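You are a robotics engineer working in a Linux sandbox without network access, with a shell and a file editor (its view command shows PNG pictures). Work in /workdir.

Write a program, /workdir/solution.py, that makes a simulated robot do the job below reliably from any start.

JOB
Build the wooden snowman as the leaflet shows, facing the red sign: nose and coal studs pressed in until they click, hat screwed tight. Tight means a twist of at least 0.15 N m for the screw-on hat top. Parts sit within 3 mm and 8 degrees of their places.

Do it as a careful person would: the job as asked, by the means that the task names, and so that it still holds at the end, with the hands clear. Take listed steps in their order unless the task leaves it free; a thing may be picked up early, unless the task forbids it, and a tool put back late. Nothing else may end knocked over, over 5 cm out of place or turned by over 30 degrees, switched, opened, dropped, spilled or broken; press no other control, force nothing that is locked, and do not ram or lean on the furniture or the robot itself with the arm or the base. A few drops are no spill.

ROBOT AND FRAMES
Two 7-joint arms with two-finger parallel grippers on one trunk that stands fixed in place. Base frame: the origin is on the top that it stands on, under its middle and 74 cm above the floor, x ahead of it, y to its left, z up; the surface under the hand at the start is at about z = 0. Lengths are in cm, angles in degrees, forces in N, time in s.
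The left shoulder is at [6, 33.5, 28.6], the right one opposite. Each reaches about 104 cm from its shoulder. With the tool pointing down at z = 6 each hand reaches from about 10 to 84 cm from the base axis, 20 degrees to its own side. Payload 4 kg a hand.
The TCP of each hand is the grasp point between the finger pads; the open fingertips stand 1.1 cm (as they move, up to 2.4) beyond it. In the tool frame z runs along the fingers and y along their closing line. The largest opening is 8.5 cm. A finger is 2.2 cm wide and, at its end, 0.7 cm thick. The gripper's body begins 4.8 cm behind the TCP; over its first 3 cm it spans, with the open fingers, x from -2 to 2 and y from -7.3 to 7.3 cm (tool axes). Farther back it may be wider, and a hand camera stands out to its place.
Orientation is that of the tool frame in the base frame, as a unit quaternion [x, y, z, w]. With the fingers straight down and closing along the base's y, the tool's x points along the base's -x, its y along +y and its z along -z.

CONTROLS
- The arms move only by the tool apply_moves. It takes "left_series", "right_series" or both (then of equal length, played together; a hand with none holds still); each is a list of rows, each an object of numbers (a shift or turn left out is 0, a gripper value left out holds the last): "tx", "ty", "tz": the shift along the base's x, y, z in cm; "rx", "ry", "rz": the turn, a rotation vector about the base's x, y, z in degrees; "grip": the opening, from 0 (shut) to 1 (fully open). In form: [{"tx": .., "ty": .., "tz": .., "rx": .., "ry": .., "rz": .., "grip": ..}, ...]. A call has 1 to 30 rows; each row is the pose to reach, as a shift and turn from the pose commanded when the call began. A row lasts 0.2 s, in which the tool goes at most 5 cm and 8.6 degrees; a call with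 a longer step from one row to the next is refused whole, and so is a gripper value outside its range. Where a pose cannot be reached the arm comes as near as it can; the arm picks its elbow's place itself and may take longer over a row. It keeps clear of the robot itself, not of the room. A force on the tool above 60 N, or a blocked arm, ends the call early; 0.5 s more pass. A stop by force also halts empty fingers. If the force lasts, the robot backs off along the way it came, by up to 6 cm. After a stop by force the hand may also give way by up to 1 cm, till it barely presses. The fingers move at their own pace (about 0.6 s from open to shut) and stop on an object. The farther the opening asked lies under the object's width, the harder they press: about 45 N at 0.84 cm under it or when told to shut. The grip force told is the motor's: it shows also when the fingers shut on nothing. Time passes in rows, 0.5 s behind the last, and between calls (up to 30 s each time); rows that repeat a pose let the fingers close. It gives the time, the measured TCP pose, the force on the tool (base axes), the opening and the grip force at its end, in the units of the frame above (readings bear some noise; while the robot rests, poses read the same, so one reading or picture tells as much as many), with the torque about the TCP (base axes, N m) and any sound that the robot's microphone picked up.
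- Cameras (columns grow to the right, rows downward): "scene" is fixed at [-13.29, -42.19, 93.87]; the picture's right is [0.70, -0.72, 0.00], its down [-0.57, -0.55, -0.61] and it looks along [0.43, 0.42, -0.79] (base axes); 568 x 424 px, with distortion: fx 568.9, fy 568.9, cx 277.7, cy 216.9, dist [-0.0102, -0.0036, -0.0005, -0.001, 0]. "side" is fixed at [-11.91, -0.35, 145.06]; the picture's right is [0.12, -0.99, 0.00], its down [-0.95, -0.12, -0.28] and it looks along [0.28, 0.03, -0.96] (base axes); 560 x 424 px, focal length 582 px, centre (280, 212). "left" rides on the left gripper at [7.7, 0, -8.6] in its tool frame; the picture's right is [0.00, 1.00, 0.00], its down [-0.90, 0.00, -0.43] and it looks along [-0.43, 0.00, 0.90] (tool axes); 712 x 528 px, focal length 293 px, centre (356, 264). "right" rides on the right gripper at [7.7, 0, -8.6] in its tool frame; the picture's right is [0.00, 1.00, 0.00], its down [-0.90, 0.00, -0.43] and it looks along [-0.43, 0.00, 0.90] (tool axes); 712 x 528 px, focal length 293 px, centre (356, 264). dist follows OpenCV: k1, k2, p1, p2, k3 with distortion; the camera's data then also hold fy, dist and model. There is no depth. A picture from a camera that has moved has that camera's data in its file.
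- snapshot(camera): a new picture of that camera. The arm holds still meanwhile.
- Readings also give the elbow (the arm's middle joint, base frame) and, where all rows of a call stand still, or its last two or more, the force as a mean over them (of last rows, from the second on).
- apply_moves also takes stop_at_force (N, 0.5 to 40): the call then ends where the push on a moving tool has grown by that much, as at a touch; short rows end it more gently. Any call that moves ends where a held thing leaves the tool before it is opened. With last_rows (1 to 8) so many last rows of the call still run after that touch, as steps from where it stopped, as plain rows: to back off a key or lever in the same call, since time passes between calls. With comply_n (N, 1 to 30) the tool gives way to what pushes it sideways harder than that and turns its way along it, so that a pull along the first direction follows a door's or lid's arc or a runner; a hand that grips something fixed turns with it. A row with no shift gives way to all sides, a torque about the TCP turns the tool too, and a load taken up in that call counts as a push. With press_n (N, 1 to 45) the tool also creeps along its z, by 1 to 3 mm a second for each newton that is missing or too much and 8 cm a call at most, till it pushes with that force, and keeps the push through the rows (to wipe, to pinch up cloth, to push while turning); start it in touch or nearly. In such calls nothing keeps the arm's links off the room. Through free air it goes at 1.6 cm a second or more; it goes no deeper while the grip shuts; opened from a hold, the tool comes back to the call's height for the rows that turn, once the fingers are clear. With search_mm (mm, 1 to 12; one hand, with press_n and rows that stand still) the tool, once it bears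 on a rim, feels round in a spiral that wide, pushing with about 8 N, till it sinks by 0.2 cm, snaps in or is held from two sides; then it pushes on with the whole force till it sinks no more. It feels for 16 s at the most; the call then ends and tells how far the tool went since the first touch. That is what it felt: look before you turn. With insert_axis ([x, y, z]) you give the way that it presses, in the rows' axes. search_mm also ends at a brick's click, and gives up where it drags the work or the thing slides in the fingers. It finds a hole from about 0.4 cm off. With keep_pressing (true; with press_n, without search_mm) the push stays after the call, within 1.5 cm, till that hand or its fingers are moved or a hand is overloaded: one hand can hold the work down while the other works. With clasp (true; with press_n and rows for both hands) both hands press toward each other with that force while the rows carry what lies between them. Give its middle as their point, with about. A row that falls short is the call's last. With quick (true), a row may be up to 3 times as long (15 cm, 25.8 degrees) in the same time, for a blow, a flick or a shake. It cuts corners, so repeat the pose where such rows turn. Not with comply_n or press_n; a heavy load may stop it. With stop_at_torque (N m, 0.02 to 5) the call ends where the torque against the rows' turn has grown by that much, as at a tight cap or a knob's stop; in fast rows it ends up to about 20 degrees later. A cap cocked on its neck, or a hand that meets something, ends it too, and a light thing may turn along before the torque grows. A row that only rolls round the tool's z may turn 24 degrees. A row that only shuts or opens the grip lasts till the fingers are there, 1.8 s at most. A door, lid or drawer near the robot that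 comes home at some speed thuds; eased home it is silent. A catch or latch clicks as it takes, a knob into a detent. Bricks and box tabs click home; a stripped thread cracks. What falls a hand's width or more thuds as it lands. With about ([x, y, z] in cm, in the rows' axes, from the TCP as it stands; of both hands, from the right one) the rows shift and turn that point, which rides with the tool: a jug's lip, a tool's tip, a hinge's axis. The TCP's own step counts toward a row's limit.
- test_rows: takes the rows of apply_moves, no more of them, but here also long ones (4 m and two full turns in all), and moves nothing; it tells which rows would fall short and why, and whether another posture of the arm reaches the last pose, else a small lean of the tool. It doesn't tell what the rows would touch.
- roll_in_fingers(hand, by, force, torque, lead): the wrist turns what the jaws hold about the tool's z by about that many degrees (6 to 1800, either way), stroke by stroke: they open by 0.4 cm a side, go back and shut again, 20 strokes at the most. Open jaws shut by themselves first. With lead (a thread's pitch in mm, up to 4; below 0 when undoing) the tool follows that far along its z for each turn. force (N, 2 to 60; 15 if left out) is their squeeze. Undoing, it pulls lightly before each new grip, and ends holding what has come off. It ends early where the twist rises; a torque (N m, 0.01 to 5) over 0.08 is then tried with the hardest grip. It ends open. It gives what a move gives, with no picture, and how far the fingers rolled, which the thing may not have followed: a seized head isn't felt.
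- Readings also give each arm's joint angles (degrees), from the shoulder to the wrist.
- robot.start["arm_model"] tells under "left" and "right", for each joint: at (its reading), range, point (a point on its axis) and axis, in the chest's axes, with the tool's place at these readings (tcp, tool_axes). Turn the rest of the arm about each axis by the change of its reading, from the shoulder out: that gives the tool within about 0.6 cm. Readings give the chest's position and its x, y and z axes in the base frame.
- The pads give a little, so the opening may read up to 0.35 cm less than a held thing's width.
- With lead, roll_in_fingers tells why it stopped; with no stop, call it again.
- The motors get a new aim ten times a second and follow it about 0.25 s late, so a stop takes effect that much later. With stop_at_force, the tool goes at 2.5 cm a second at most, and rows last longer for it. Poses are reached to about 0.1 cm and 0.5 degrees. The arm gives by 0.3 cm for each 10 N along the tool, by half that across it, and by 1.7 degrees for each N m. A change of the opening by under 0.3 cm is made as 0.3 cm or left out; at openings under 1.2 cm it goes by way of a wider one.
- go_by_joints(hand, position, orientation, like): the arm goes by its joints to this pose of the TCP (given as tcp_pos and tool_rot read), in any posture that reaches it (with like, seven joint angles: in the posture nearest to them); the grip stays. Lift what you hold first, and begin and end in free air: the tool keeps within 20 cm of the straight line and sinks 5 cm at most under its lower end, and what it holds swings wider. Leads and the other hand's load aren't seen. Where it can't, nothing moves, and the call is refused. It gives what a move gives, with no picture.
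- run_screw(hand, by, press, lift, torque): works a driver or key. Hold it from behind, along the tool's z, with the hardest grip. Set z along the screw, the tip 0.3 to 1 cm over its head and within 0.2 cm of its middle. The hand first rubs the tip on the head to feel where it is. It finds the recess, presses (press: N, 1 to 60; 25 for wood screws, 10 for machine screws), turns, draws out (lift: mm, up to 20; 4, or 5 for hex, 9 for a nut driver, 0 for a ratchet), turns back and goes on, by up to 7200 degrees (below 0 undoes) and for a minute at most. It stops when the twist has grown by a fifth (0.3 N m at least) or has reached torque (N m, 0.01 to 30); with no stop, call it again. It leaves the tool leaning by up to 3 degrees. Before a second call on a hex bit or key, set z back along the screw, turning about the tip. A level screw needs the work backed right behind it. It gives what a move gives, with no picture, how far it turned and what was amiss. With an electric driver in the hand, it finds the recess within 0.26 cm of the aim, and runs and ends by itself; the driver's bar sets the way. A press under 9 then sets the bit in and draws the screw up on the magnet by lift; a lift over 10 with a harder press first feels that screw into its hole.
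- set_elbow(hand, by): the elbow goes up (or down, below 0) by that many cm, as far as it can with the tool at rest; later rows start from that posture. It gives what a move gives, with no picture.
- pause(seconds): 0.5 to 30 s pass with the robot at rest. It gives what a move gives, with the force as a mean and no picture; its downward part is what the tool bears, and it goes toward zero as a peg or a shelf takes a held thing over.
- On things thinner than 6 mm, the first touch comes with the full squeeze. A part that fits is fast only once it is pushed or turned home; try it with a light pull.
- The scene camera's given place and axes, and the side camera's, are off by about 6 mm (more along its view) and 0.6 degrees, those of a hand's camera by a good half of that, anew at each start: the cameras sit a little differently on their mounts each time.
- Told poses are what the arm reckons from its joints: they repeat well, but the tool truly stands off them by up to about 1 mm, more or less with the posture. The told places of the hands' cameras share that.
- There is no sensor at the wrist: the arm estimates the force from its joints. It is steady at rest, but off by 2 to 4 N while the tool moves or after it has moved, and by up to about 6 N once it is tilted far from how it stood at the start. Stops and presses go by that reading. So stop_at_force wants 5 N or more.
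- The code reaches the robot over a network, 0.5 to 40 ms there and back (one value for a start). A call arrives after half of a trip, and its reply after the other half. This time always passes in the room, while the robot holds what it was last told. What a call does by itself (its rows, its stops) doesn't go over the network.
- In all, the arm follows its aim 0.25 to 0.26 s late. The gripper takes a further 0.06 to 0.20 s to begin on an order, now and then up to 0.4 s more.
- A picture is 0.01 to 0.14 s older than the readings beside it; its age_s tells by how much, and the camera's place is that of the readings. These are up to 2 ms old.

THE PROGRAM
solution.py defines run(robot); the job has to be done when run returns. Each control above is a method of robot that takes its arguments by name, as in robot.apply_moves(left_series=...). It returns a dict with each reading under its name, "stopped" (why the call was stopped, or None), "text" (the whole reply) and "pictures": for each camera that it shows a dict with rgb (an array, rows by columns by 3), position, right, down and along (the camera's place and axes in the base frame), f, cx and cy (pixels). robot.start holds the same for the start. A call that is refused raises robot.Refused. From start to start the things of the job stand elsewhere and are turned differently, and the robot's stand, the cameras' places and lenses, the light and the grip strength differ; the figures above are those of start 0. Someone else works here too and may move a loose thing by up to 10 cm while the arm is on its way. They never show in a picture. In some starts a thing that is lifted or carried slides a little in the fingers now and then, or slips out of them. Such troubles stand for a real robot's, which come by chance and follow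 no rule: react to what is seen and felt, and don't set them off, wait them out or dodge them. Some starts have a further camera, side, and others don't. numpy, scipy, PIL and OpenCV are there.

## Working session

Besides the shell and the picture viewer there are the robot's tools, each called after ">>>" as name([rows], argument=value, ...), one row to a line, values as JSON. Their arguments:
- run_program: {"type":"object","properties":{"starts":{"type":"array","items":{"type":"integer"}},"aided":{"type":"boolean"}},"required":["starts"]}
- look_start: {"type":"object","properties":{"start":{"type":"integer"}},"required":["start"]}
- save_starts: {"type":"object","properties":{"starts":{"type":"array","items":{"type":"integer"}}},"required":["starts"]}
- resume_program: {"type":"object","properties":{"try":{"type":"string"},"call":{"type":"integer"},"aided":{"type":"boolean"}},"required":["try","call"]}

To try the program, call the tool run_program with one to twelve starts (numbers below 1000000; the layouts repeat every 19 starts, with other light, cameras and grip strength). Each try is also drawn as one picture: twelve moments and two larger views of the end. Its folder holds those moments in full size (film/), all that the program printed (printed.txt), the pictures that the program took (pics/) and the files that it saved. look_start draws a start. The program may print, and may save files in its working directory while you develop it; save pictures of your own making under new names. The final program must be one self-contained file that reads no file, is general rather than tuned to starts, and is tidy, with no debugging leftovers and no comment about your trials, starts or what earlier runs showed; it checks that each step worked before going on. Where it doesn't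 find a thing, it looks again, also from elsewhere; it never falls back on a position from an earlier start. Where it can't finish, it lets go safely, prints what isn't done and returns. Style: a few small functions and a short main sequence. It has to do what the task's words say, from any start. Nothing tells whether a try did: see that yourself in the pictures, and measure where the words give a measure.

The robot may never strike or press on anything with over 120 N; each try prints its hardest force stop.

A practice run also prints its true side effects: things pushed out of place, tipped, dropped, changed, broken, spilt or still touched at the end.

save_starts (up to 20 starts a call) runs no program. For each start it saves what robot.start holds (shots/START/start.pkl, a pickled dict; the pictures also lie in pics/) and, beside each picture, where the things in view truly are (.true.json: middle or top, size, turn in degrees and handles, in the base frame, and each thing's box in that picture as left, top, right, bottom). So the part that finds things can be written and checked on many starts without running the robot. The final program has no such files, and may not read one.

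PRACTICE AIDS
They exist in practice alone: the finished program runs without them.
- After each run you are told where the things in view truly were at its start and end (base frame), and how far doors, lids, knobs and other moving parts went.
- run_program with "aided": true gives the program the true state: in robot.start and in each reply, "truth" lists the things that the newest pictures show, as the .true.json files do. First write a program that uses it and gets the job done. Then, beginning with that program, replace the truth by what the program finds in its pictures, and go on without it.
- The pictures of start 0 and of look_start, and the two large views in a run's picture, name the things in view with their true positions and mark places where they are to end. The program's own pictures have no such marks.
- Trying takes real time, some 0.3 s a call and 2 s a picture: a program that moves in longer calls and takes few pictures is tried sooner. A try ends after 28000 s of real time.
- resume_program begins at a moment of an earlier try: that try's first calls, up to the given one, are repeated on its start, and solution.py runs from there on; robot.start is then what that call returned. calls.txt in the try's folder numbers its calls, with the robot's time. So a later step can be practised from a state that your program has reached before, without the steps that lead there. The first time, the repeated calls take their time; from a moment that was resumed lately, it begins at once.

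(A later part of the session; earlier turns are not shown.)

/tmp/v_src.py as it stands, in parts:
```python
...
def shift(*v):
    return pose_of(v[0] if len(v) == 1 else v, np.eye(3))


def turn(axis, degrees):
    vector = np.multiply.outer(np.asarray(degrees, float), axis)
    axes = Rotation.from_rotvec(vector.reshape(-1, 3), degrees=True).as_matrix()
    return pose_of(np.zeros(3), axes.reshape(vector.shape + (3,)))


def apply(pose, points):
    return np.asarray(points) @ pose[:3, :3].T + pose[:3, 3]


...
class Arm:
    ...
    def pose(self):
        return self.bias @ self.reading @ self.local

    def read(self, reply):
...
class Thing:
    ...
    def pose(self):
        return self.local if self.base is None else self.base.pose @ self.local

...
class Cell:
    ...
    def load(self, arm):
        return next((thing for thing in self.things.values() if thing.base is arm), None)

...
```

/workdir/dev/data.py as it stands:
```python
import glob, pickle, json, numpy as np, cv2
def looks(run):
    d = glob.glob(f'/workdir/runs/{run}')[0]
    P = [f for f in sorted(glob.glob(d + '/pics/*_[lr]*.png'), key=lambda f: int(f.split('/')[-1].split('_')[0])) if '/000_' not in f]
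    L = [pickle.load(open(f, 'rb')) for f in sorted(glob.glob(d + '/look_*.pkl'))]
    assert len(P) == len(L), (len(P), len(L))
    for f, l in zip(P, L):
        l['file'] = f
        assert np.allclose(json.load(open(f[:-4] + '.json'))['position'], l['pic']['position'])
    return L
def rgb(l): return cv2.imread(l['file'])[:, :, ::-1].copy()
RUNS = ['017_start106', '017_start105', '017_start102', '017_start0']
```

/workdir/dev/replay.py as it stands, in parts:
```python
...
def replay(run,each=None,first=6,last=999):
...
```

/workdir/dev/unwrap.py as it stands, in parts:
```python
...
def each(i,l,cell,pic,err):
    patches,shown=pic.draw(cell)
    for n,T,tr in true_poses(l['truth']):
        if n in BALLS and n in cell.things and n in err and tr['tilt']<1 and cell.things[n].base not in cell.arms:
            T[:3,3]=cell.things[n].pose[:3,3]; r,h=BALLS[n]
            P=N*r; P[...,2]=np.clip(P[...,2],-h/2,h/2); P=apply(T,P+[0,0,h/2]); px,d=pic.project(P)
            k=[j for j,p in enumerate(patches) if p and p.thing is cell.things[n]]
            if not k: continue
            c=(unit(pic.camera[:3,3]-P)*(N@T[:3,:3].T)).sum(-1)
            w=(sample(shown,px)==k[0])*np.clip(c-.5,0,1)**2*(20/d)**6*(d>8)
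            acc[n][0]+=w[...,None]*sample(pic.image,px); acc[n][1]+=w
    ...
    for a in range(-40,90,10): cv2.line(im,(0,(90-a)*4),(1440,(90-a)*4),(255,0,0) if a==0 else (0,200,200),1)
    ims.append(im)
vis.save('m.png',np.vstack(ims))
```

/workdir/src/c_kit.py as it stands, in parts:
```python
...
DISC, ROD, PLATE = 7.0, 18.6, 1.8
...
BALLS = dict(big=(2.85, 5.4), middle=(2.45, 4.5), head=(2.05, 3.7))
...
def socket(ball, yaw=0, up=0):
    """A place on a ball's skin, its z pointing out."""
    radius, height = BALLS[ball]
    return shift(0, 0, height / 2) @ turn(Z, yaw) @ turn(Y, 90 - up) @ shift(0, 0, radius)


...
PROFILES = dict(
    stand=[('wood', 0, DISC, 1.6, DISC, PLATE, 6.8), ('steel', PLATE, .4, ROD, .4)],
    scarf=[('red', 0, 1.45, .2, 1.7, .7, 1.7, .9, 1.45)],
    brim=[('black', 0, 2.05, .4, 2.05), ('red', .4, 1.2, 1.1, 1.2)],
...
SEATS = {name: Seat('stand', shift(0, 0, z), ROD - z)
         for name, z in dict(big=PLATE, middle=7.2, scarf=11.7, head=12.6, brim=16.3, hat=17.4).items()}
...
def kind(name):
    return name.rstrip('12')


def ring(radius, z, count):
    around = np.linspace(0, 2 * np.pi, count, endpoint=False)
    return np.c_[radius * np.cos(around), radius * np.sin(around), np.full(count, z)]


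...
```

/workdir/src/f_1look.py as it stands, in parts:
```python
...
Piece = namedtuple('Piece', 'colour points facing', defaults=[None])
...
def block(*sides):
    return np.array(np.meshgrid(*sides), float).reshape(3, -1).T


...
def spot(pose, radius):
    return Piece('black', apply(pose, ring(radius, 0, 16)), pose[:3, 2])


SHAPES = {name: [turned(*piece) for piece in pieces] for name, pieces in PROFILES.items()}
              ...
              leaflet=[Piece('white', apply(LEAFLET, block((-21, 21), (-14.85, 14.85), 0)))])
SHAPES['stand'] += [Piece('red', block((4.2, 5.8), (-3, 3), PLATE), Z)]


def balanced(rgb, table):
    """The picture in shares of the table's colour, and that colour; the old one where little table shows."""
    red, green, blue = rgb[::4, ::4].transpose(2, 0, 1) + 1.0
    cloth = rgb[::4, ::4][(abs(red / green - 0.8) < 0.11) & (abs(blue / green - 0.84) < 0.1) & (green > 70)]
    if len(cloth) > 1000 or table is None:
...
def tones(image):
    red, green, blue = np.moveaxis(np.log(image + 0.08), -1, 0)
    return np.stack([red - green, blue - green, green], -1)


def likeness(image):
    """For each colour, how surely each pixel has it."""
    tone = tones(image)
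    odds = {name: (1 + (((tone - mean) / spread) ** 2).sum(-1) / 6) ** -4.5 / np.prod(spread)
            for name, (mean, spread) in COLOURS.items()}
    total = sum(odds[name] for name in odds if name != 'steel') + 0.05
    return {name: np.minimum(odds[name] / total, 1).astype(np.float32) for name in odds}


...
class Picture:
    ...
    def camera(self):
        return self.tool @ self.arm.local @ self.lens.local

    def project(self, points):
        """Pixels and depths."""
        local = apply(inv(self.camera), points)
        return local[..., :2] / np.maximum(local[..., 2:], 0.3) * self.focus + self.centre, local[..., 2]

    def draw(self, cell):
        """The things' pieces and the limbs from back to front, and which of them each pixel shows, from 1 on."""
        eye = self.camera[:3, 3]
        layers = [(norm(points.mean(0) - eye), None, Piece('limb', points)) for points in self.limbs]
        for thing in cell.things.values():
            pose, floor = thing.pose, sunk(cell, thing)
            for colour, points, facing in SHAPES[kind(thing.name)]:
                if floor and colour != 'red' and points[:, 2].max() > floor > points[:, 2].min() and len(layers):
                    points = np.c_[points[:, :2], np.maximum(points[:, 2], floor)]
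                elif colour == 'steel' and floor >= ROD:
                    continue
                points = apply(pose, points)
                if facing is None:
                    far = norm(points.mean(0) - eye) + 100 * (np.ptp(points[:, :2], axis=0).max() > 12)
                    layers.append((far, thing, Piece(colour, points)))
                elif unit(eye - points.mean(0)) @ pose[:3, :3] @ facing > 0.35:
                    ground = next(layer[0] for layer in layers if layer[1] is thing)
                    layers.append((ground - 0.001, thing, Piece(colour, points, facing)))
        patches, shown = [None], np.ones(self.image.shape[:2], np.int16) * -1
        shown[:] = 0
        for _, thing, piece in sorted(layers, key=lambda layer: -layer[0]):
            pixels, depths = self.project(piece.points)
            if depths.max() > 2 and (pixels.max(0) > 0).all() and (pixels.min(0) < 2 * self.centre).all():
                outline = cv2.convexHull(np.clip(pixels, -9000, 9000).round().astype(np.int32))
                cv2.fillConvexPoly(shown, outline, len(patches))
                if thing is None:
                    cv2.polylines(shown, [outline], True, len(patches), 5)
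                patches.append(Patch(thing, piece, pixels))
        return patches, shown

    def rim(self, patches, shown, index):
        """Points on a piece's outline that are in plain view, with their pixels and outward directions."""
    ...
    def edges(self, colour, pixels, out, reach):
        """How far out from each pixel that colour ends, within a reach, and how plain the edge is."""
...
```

View /workdir/dev/m.png

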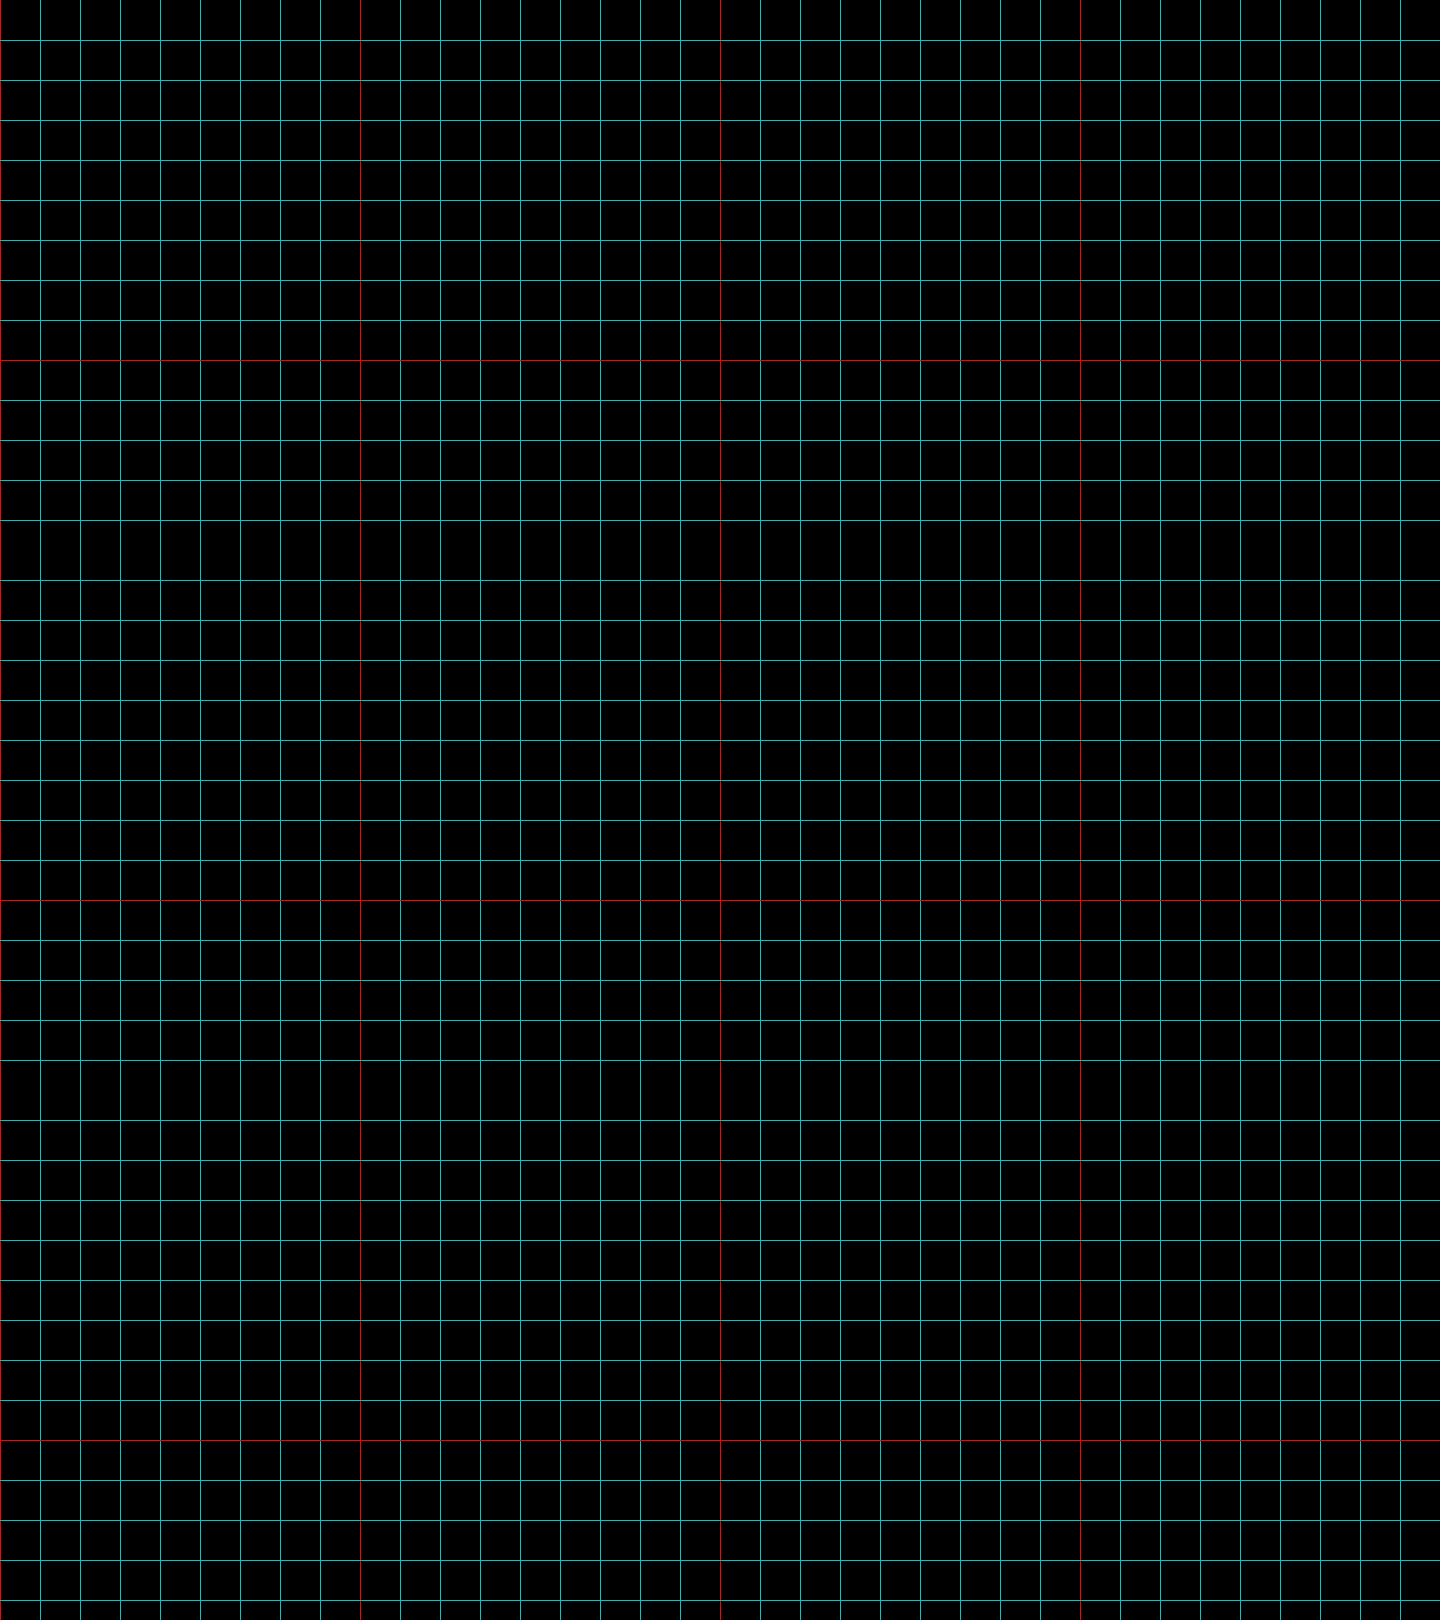

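```bash
cd /workdir/dev; export OMP_NUM_THREADS=1; python - <<'E'
from data import *
L=looks(RUNS[0])
for t in L[15]['truth']: print(t)
E
```

```text
{'name': 'snowman stand', 'centre': [32.8, 21.0, 9.3], 'size': [14.2, 14.2, 18.6], 'yaw': -90.0, 'tilt': 0, 'foot_top_z': [0.0, 18.6]}
{'name': 'big snowball', 'centre': [32.8, 21.0, 4.5], 'size': [5.7, 5.4, 5.7], 'yaw': -90.0, 'tilt': 90, 'foot_top_z': [1.8, 7.2]}
{'name': 'middle snowball', 'centre': [19.8, 35.1, 2.3], 'size': [5.0, 4.5, 4.9], 'yaw': -94.0, 'tilt': 90, 'foot_top_z': [0.0, 4.5]}
{'name': 'snowman head', 'centre': [43.8, 28.2, 1.9], 'size': [4.2, 3.7, 4.1], 'yaw': -68.0, 'tilt': 90, 'foot_top_z': [0.0, 3.7]}
{'name': 'knitted scarf ring', 'centre': [45.0, 11.1, 0.5], 'size': [3.7, 3.7, 0.9], 'yaw': 12.0, 'tilt': 0, 'foot_top_z': [0.0, 0.9]}
{'name': 'top hat brim', 'centre': [25.0, -9.0, 0.6], 'size': [4.5, 4.5, 1.1], 'yaw': -44.0, 'tilt': 0, 'foot_top_z': [0.0, 1.1]}
{'name': 'twig arm', 'centre': [42.4, -5.7, 3.5], 'size': [1.4, 1.4, 6.1], 'yaw': -3.0, 'tilt': 0, 'foot_top_z': [0.4, 6.5]}
{'name': 'twig arm', 'centre': [42.1, -10.7, 3.5], 'size': [1.4, 1.4, 6.1], 'yaw': -3.0, 'tilt': 0, 'foot_top_z': [0.4, 6.5]}
{'name': 'little fir tree', 'centre': [37.1, 2.4, 3.6], 'size': [3.1, 3.1, 7.1], 'yaw': -158.0, 'tilt': 0, 'foot_top_z': [0.0, 7.1]}
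{'name': 'toy broom', 'centre': [41.5, -21.7, 4.8], 'size': [1.6, 1.6, 8.8], 'yaw': -93.0, 'tilt': 0, 'foot_top_z': [0.4, 9.2]}
{'name': 'screw-on hat top', 'centre': [38.5, 10.8, 1.2], 'size': [2.8, 2.8, 2.4], 'yaw': -83.0, 'tilt': 0, 'foot_top_z': [0.0, 2.4]}
{'name': 'carrot nose', 'centre': [17.0, -12.2, 0.6], 'size': [1.3, 1.3, 3.7], 'yaw': 127.0, 'tilt': 104, 'foot_top_z': [-0.5, 1.7]}
{'name': 'coal stud', 'centre': [20.1, 0.4, 0.7], 'size': [1.4, 1.4, 2.0], 'yaw': 0.0, 'tilt': 90, 'foot_top_z': [0.0, 1.4]}
{'name': 'coal stud', 'centre': [40.4, -29.8, 0.7], 'size': [1.4, 1.4, 2.0], 'yaw': 7.0, 'tilt': 90, 'foot_top_z': [0.0, 1.4]}
{'name': 'snowman leaflet', 'centre': [60.9, 10.2, 13.3], 'size': [42.0, 19.3, 26.5], 'yaw': -88.0, 'tilt': 0, 'foot_top_z': [0.0, 26.5]}
{'name': 'peg board', 'centre': [39.1, -13.5, 0.9], 'size': [21.0, 10.4, 1.8], 'yaw': -93.0, 'tilt': 0, 'foot_top_z': [0.0, 1.8]}
```

```bash
cd /workdir/dev; export OMP_NUM_THREADS=1; sed -i "s/tr\['tilt'\]<1/tr['tilt']==90/; s/ims.append(im)$/ims.append(im[:,240:1200])/" unwrap.py; python unwrap.py
```

```text
(no output)
```

View /workdir/dev/m.png

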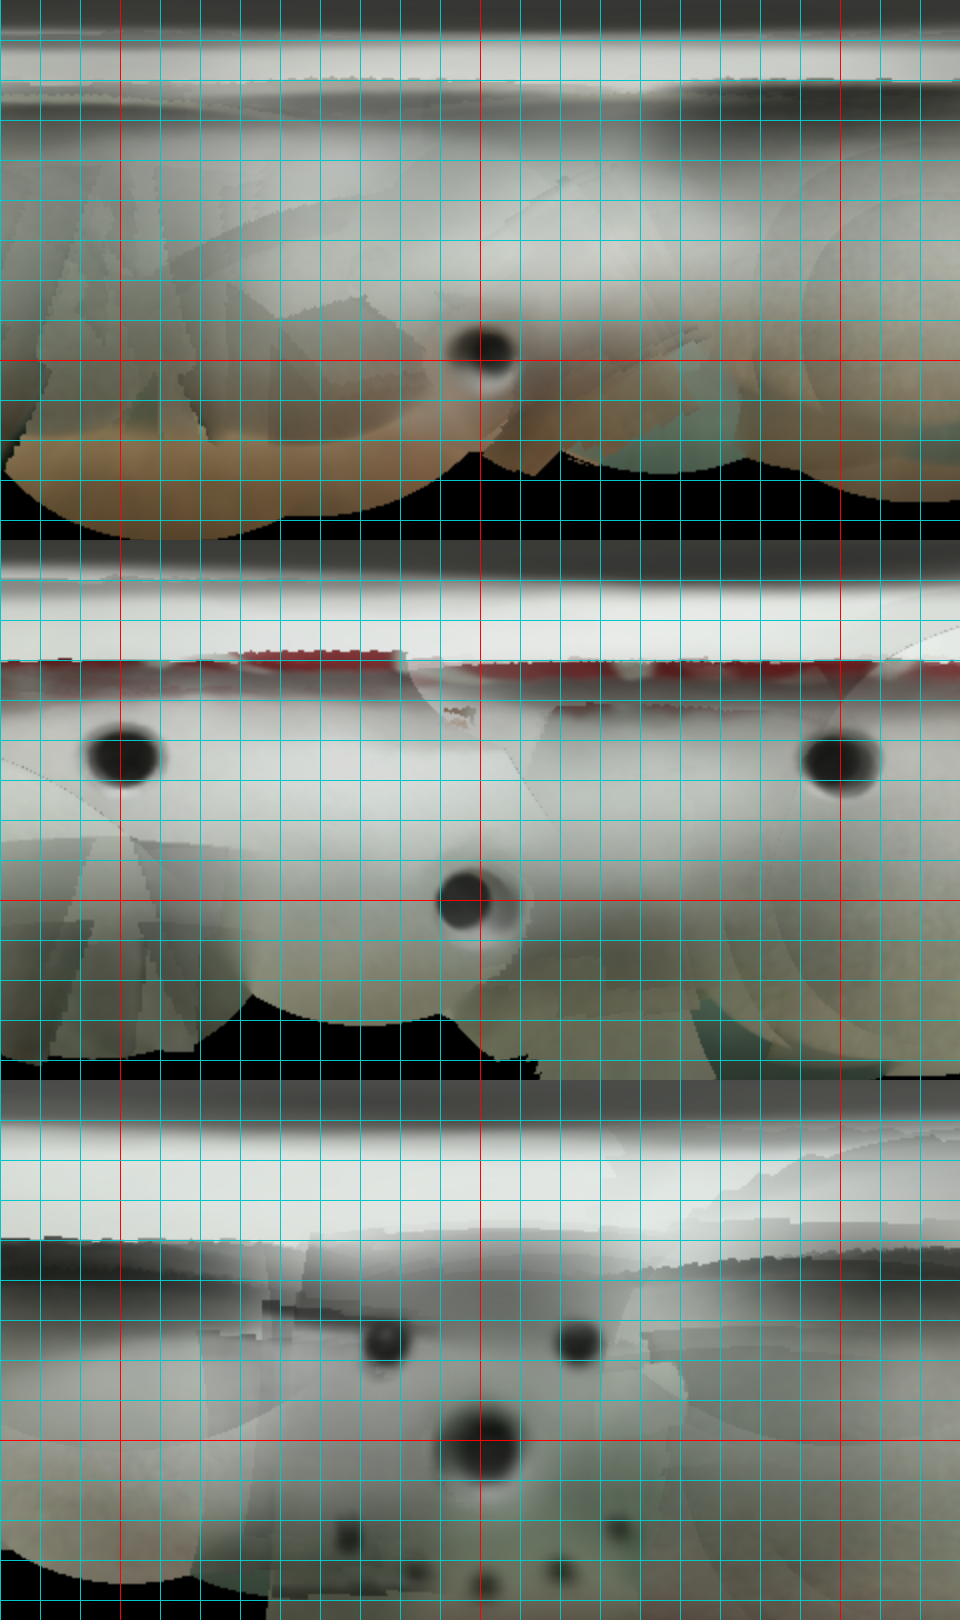

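```bash
cd /workdir/dev; export OMP_NUM_THREADS=1; python - <<'E'
import re
p='/workdir/src/f_1look.py'; s=open(p).read()
s=s.replace("""SHAPES['stand'] += [Piece('red', block((4.2, 5.8), (-3, 3), PLATE), Z)]
""","""SHAPES['stand'] += [Piece('red', block((4.2, 5.8), (-3, 3), PLATE), Z)]
SHAPES['stand'] += [spot(SEATS[name].pose @ shift(0, 0, 1.35), .33) for name in ('broom', 'tree')]
for ball, (_, height) in BALLS.items():
    SHAPES[ball] += [spot(shift(0, 0, height), .47), spot(turn(Y, 180), .47), spot(socket(ball) @ shift(-.09 * Z), .33)]
SHAPES['middle'] += [spot(socket('middle', yaw, 35) @ shift(-.09 * Z), .33) for yaw in (90, -90)]
SHAPES['head'] += [spot(socket('head', yaw, 24), .2) for yaw in (24, -24)]
""").replace("return Piece('black', apply(pose, ring(radius, 0, 16)), pose[:3, 2])","return Piece('hole', apply(pose, ring(radius, 0, 16)), pose[:3, 2])")
s=s.replace("if floor and colour != 'red' and points[:, 2].max() > floor > points[:, 2].min() and len(layers):","if facing is None and floor > points[:, 2].min() and (colour == 'steel' or thing.name != 'stand'):")
s=s.replace("""                elif colour == 'steel' and floor >= ROD:
                    continue
""","""                if colour == 'steel' and floor >= ROD:
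                    continue
""")
s=s.replace("    return {name: np.minimum(odds[name] / total, 1).astype(np.float32) for name in odds}","""    like = {name: np.minimum(odds[name] / total, 1).astype(np.float32) for name in odds}
    round_about = cv2.morphologyEx(tone[..., 2], cv2.MORPH_CLOSE, np.ones((25, 25)))
    return dict(like, hole=np.clip((round_about - tone[..., 2] - 0.15) / 0.5, 0, 1))""")
open(p,'w').write(s)
p='/workdir/src/c_kit.py'; s=open(p).read()
s=s.replace("('steel', PLATE, .4, ROD, .4)","('steel', PLATE, .4, ROD - .15, .38, ROD, .25)").replace("('red', 0, 1.45, .2, 1.7, .7, 1.7, .9, 1.45)","('red', 0, 1.5, .2, 1.78, .45, 1.85, .7, 1.78, .9, 1.5)")
open(p,'w').write(s)
E
cat > colours.py <<'E'
from replay import *
S={}; G={}
def each(i,l,cell,pic,err):
    patches,shown=pic.draw(cell); T=tones(pic.image); core=cv2.erode(shown,np.ones((5,5)))==cv2.dilate(shown,np.ones((5,5))); core1=cv2.erode(shown,np.ones((3,3)))==cv2.dilate(shown,np.ones((3,3)))
    for k,p in enumerate(patches):
        if not p or not p.thing or p.thing.name not in cell.eyes.fits: continue
        if p.thing.name not in err and p.thing.name!='leaflet': continue
        m=(shown==k)&(core1 if kind(p.thing.name) in('stud','nose','twig','broom','stand') else core); v=T[m]
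        if len(v)>3: S.setdefault((kind(p.thing.name),p.piece.colour),[]).append(np.c_[v[np.random.randint(len(v),size=40)],np.full(40,RUNS.index(run))])
        P,px,out=pic.rim(patches,shown,k)
        if len(P)>5:
            g,pl=pic.edges(p.piece.colour,px,out,np.full(len(P),3.)); d=norm(P-pic.camera[:3,3],axis=1); loc=apply(inv(p.thing.pose),P)
            G.setdefault((kind(p.thing.name),p.piece.colour),[]).append(np.c_[loc,g,pl,d,out@(pic.project(apply(p.thing.pose,Z))[0]-pic.project(p.thing.pose[:3,3])[0])*d/293])
    yy,xx=np.random.randint(528,size=300),np.random.randint(712,size=300)
    ray=np.c_[(np.c_[xx,yy]-pic.centre)/pic.focus,np.ones(300)]@pic.camera[:3,:3].T; e=pic.camera[:3,3]; P=e-ray*e[2]/ray[:,2:]
    ok=(ray[:,2]<0)&(shown[yy,xx]==0)&core[yy,xx]&(P[:,0]>8)&(P[:,0]<52)&(abs(P[:,1])<42)
    S.setdefault(('table','table'),[]).append(np.c_[T[yy,xx][ok],np.full(ok.sum(),RUNS.index(run))])
for run in RUNS: replay(run,each)
pickle.dump((S,G),open('/tmp/SG.pkl','wb'))
E
time python colours.py; cat > colplot.py <<'E'
import pickle,numpy as np,cv2
np.set_printoptions(precision=2,suppress=True,linewidth=200)
S,G=pickle.load(open('/tmp/SG.pkl','rb')); ims=[]
for k in sorted(S,key=lambda k:k[::-1]):
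    v=np.vstack(S[k]); print(k,len(v),np.median(v[:,:3],0),(np.percentile(v[:,:3],90,0)-np.percentile(v[:,:3],10,0))/2.56)
    im=np.full((400,300,3),255,np.uint8)
    for a in(-.5,0,.5,1,1.5): cv2.line(im,(int(90+a*110),0),(int(90+a*110),400),(200,200,200))
    for y in(50,100,150,200,240,280,320,360): cv2.line(im,(0,y),(300,y),(200,200,200) if y not in(50,240) else (0,0,0))
    for r,b,g,run in v[np.random.randint(len(v),size=1500)]:
        c=[(255,0,0),(0,150,0),(0,0,255),(0,0,0)][int(run)]
        cv2.circle(im,(int(90+r*110),int(50-b*100)),0,c); cv2.circle(im,(int(90+r*110),int(240-g*80)),0,c)
    cv2.putText(im,' '.join(k),(3,14),0,.5,(0,0,0)); im[:,-1]=0; im[-1]=0; ims.append(im)
while len(ims)%7: ims.append(ims[0]*0)
cv2.imwrite('m.png',np.vstack([np.hstack(ims[i:i+7]) for i in range(0,len(ims),7)]))
E
python colplot.py
```

```text
('brim', 'black') 7040 [ 0.19  0.13 -0.98] [0.04 0.03 0.36]
('hat', 'black') 6320 [ 0.16  0.1  -0.96] [0.09 0.07 0.39]
('stud', 'black') 13480 [ 0.14  0.03 -1.03] [0.11 0.08 0.35]
('tree', 'brown') 1840 [ 0.21 -0.28 -1.13] [0.12 0.06 0.23]
('twig', 'brown') 10080 [ 0.52 -0.34 -1.11] [0.07 0.12 0.26]
('tree', 'fir') 17200 [-0.45 -0.29 -0.5 ] [0.11 0.04 0.15]
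('twig', 'fir') 10120 [-0.31 -0.28 -0.51] [0.15 0.08 0.26]
('big', 'hole') 2640 [ 0.18  0.07 -0.92] [0.03 0.03 0.41]
('head', 'hole') 6360 [ 0.17  0.08 -1.02] [0.05 0.06 0.59]
('middle', 'hole') 6760 [ 0.18  0.08 -0.89] [0.03 0.04 0.45]
('stand', 'hole') 12240 [ 0.45 -0.34 -0.94] [0.06 0.16 0.46]
('nose', 'orange') 6800 [ 0.75 -0.5  -0.33] [0.09 0.18 0.29]
('brim', 'red') 5920 [ 1.2   0.16 -1.14] [0.24 0.05 0.55]
('scarf', 'red') 7200 [ 1.48  0.16 -1.35] [0.49 0.08 0.63]
('stand', 'red') 10520 [ 1.06  0.15 -0.7 ] [0.32 0.05 0.38]
('stand', 'steel') 4880 [ 0.2   0.05 -0.3 ] [0.14 0.13 0.34]
('broom', 'straw') 2840 [ 0.38 -0.52 -0.4 ] [0.07 0.13 0.27]
('table', 'table') 29846 [-0.   -0.    0.03] [0.01 0.01 0.12]
('big', 'white') 10520 [0.21 0.09 0.09] [0.03 0.05 0.24]
('head', 'white') 8560 [0.2  0.09 0.04] [0.03 0.04 0.35]
('leaflet', 'white') 6680 [0.22 0.11 0.31] [0.03 0.05 0.22]
('middle', 'white') 9240 [0.2  0.1  0.12] [0.02 0.04 0.23]
('twig', 'white') 7480 [ 0.24  0.05 -0.  ] [0.04 0.04 0.15]
('board', 'wood') 6680 [ 0.43 -0.23 -0.05] [0.03 0.05 0.27]
('broom', 'wood') 2760 [ 0.44 -0.31 -0.53] [0.07 0.08 0.22]
('nose', 'wood') 5240 [ 0.36 -0.15  0.04] [0.08 0.05 0.24]
('stand', 'wood') 11720 [ 0.38 -0.17  0.02] [0.03 0.05 0.29]
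('stud', 'wood') 8800 [ 0.32 -0.12  0.04] [0.05 0.04 0.22]
real	2m42.830s
user	2m41.325s
sys	0m1.104s
```

View /workdir/dev/m.png

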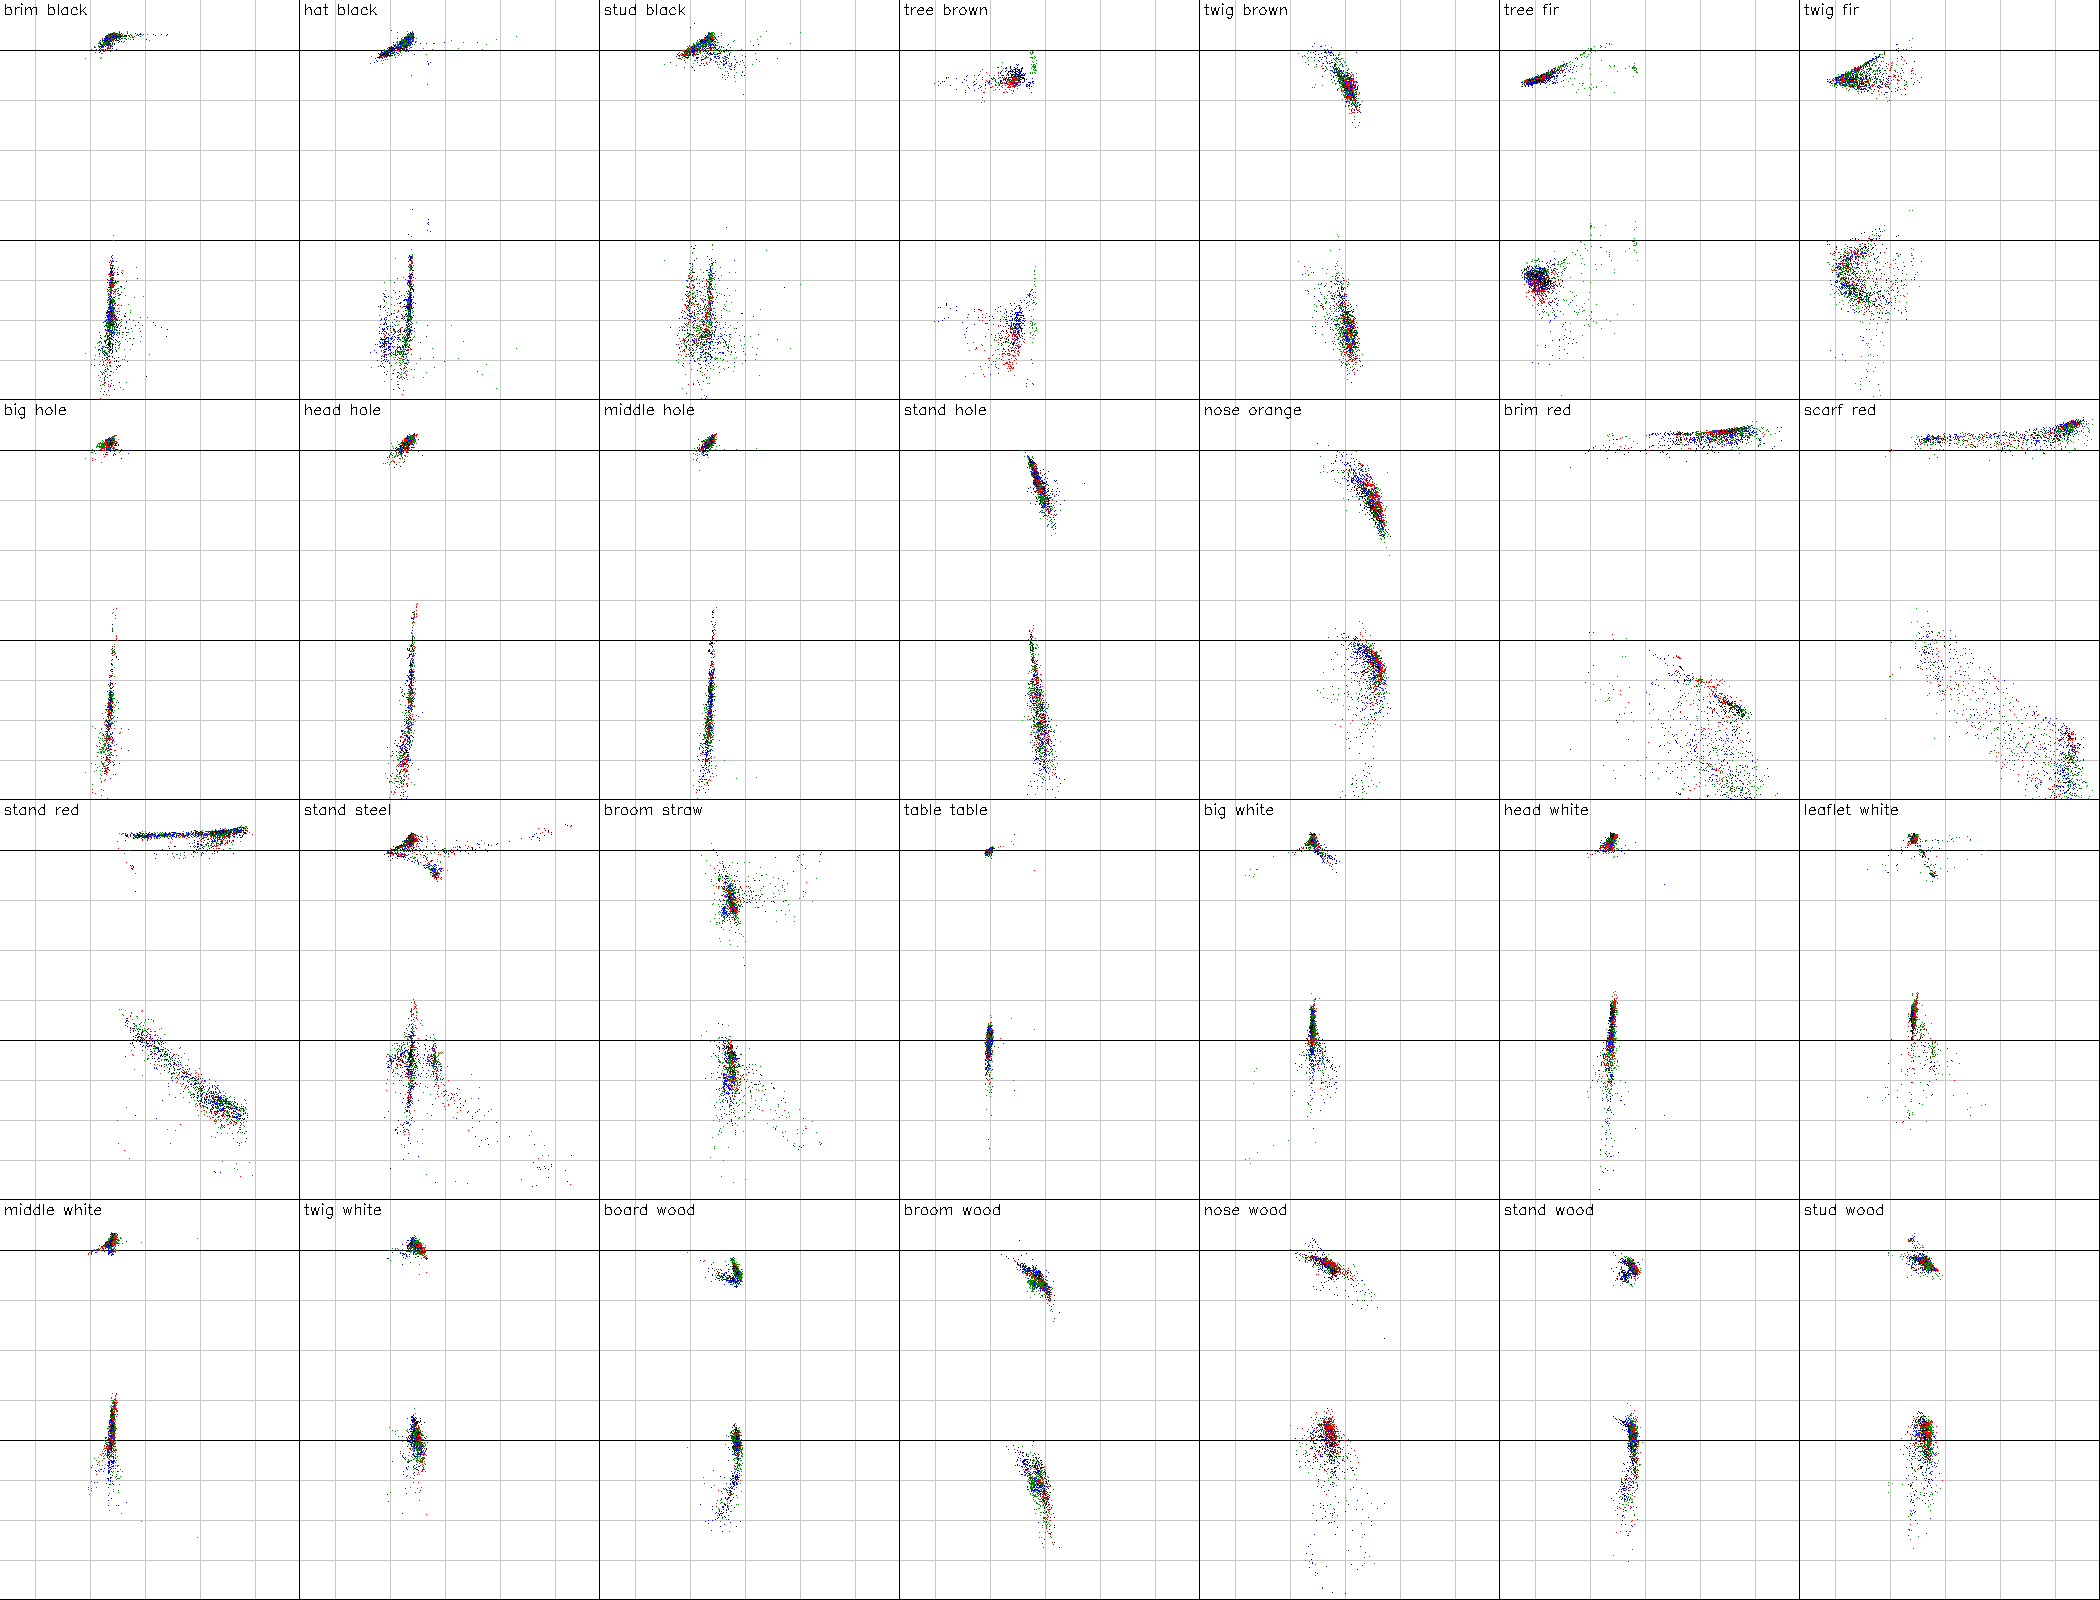

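```bash
cd /workdir/dev; cat > resid.py <<'E'
import pickle,numpy as np
np.set_printoptions(precision=2,suppress=True,linewidth=200)
S,G=pickle.load(open('/tmp/SG.pkl','rb'))
for k in sorted(G):
    v=np.vstack(G[k]); ok=v[:,4]>.4; out=f'{k} n{len(v)} plain{ok.mean():.2f}'
    near=v[ok&(v[:,5]<22)]; far=v[ok&(v[:,5]>30)]
    out+=' px near %.2f far %.2f |'%(np.median(near[:,3]) if len(near) else 9,np.median(far[:,3]) if len(far) else 9)
    w=v[ok&(v[:,5]<28)]
    if len(w)>50 and k[1]!='hole' and k[0] not in('board','leaflet'):
        lo,hi=w[:,2].min(),w[:,2].max(); e=np.linspace(lo,hi+1e-6,7)
        for a,b in zip(e,e[1:]):
            u=w[(w[:,2]>=a)&(w[:,2]<b)&(abs(w[:,6])<.35)]
            if len(u)>15: out+=' z%.1f:%+.2f'%(u[:,2].mean(),np.median(u[:,3]*u[:,5]/293))
        for nm,m in(('top',w[:,6]>.6),('bot',w[:,6]<-.6)):
            if m.sum()>15: out+=' %s%+.2f'%(nm,np.median(w[m,3]*w[m,5]/293))
    print(out)
E
python resid.py
```

```text
('big', 'hole') n947 plain0.90 px near -0.66 far -0.72 |
('big', 'white') n12498 plain0.64 px near 0.50 far 0.43 | z1.9:+0.04 z2.5:+0.03 z3.3:+0.04 z3.9:+0.04 top+0.03 bot+0.01
('board', 'wood') n11768 plain0.65 px near -1.12 far -0.39 |
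('brim', 'black') n6834 plain0.45 px near 1.83 far 1.57 | z0.0:+0.13 z0.4:+0.12 top+0.04 bot+0.11
('brim', 'red') n3653 plain0.92 px near 0.91 far 0.51 | z0.4:+0.05 z0.6:+0.05 z0.7:+0.07 z0.8:+0.07 z0.9:+0.08 z1.1:+0.08 top-0.07 bot+0.04
('broom', 'straw') n1763 plain0.79 px near -0.32 far -0.28 | z5.5:-0.03 z6.3:-0.05 z6.9:-0.02 z7.3:-0.00 z7.9:-0.00 z8.7:-0.02 top+0.01
('broom', 'wood') n268 plain0.82 px near -0.74 far -0.25 |
('hat', 'black') n6207 plain0.69 px near -0.42 far -0.84 | z0.1:-0.13 z0.6:-0.10 z1.0:-0.08 z1.4:-0.05 z1.8:-0.02 z2.3:+0.01 top-0.01 bot-0.11
('head', 'hole') n4173 plain0.72 px near -0.45 far -0.49 |
('head', 'white') n8802 plain0.71 px near 0.85 far 0.49 | z1.5:+0.05 z2.2:+0.04 z2.7:+0.04 top+0.03 bot+0.10
('leaflet', 'white') n5901 plain0.71 px near 2.17 far 0.07 |
('middle', 'hole') n3018 plain0.85 px near -0.53 far -0.53 |
('middle', 'white') n7069 plain0.71 px near 0.69 far 0.46 | z2.1:+0.05 z2.7:+0.04 z3.2:+0.04 top+0.04 bot+0.05
('nose', 'orange') n3709 plain0.89 px near -0.08 far -0.02 | z1.3:-0.01 z1.7:-0.02 z2.1:-0.03 z2.6:-0.01 z3.0:+0.00 z3.4:+0.01 top-0.01 bot+0.03
('nose', 'wood') n1400 plain0.83 px near -0.56 far -0.51 | z0.1:-0.09 z0.3:-0.04 z0.5:-0.04 z0.6:-0.04 z0.8:-0.04 z1.0:-0.03 top-0.03 bot-0.10
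('scarf', 'red') n6274 plain0.73 px near 0.27 far -0.19 | z0.3:+0.00 z0.4:+0.02 z0.5:+0.01 z0.7:+0.00 top-0.06 bot+0.04
('stand', 'hole') n3018 plain0.95 px near -0.71 far -0.39 |
('stand', 'red') n13007 plain0.98 px near 0.39 far 0.15 | z1.8:+0.03 top+0.02 bot+0.02
('stand', 'steel') n6557 plain0.39 px near -0.20 far -0.17 | z5.5:-0.03 z7.9:-0.02 z10.0:-0.02 z12.5:-0.01 z15.0:-0.01 z17.5:-0.01 bot+0.10
('stand', 'wood') n25762 plain0.77 px near 1.13 far 1.17 | z0.0:+0.03 z0.4:+0.05 z0.7:+0.07 z1.1:+0.10 z1.3:+0.12 z1.6:+0.13 top+0.12 bot+0.00
('stud', 'black') n5185 plain0.77 px near -0.59 far -0.62 | z1.1:-0.05 z1.2:-0.03 z1.4:-0.04 z1.6:-0.04 z1.8:-0.04 top-0.04 bot-0.03
('stud', 'wood') n1793 plain0.84 px near -0.46 far -0.38 | z0.1:-0.03 z0.3:-0.01 z0.4:-0.03 z0.6:-0.01 z0.7:-0.01 z0.9:-0.01 top+0.02 bot-0.07
('tree', 'brown') n463 plain0.30 px near -0.28 far -0.57 |
('tree', 'fir') n6103 plain0.77 px near 0.51 far 0.36 | z2.0:+0.06 z3.4:+0.07 z4.1:+0.03 z5.0:+0.01 z5.8:+0.00 z6.6:+0.00 top+0.17 bot+0.16
('twig', 'brown') n2910 plain0.84 px near -0.31 far -0.42 | z0.2:-0.03 z0.9:-0.01 z1.5:+0.04 z2.0:-0.03 z2.6:-0.03 z3.1:-0.03 bot+0.13
('twig', 'fir') n4274 plain0.95 px near -0.04 far -0.16 | z4.4:+0.04 z4.7:-0.02 z5.1:-0.02 z5.4:-0.01 z5.6:-0.02 top-0.00 bot+0.05
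('twig', 'white') n815 plain0.65 px near 0.64 far 0.52 | z3.9:+0.03 bot+0.09
```

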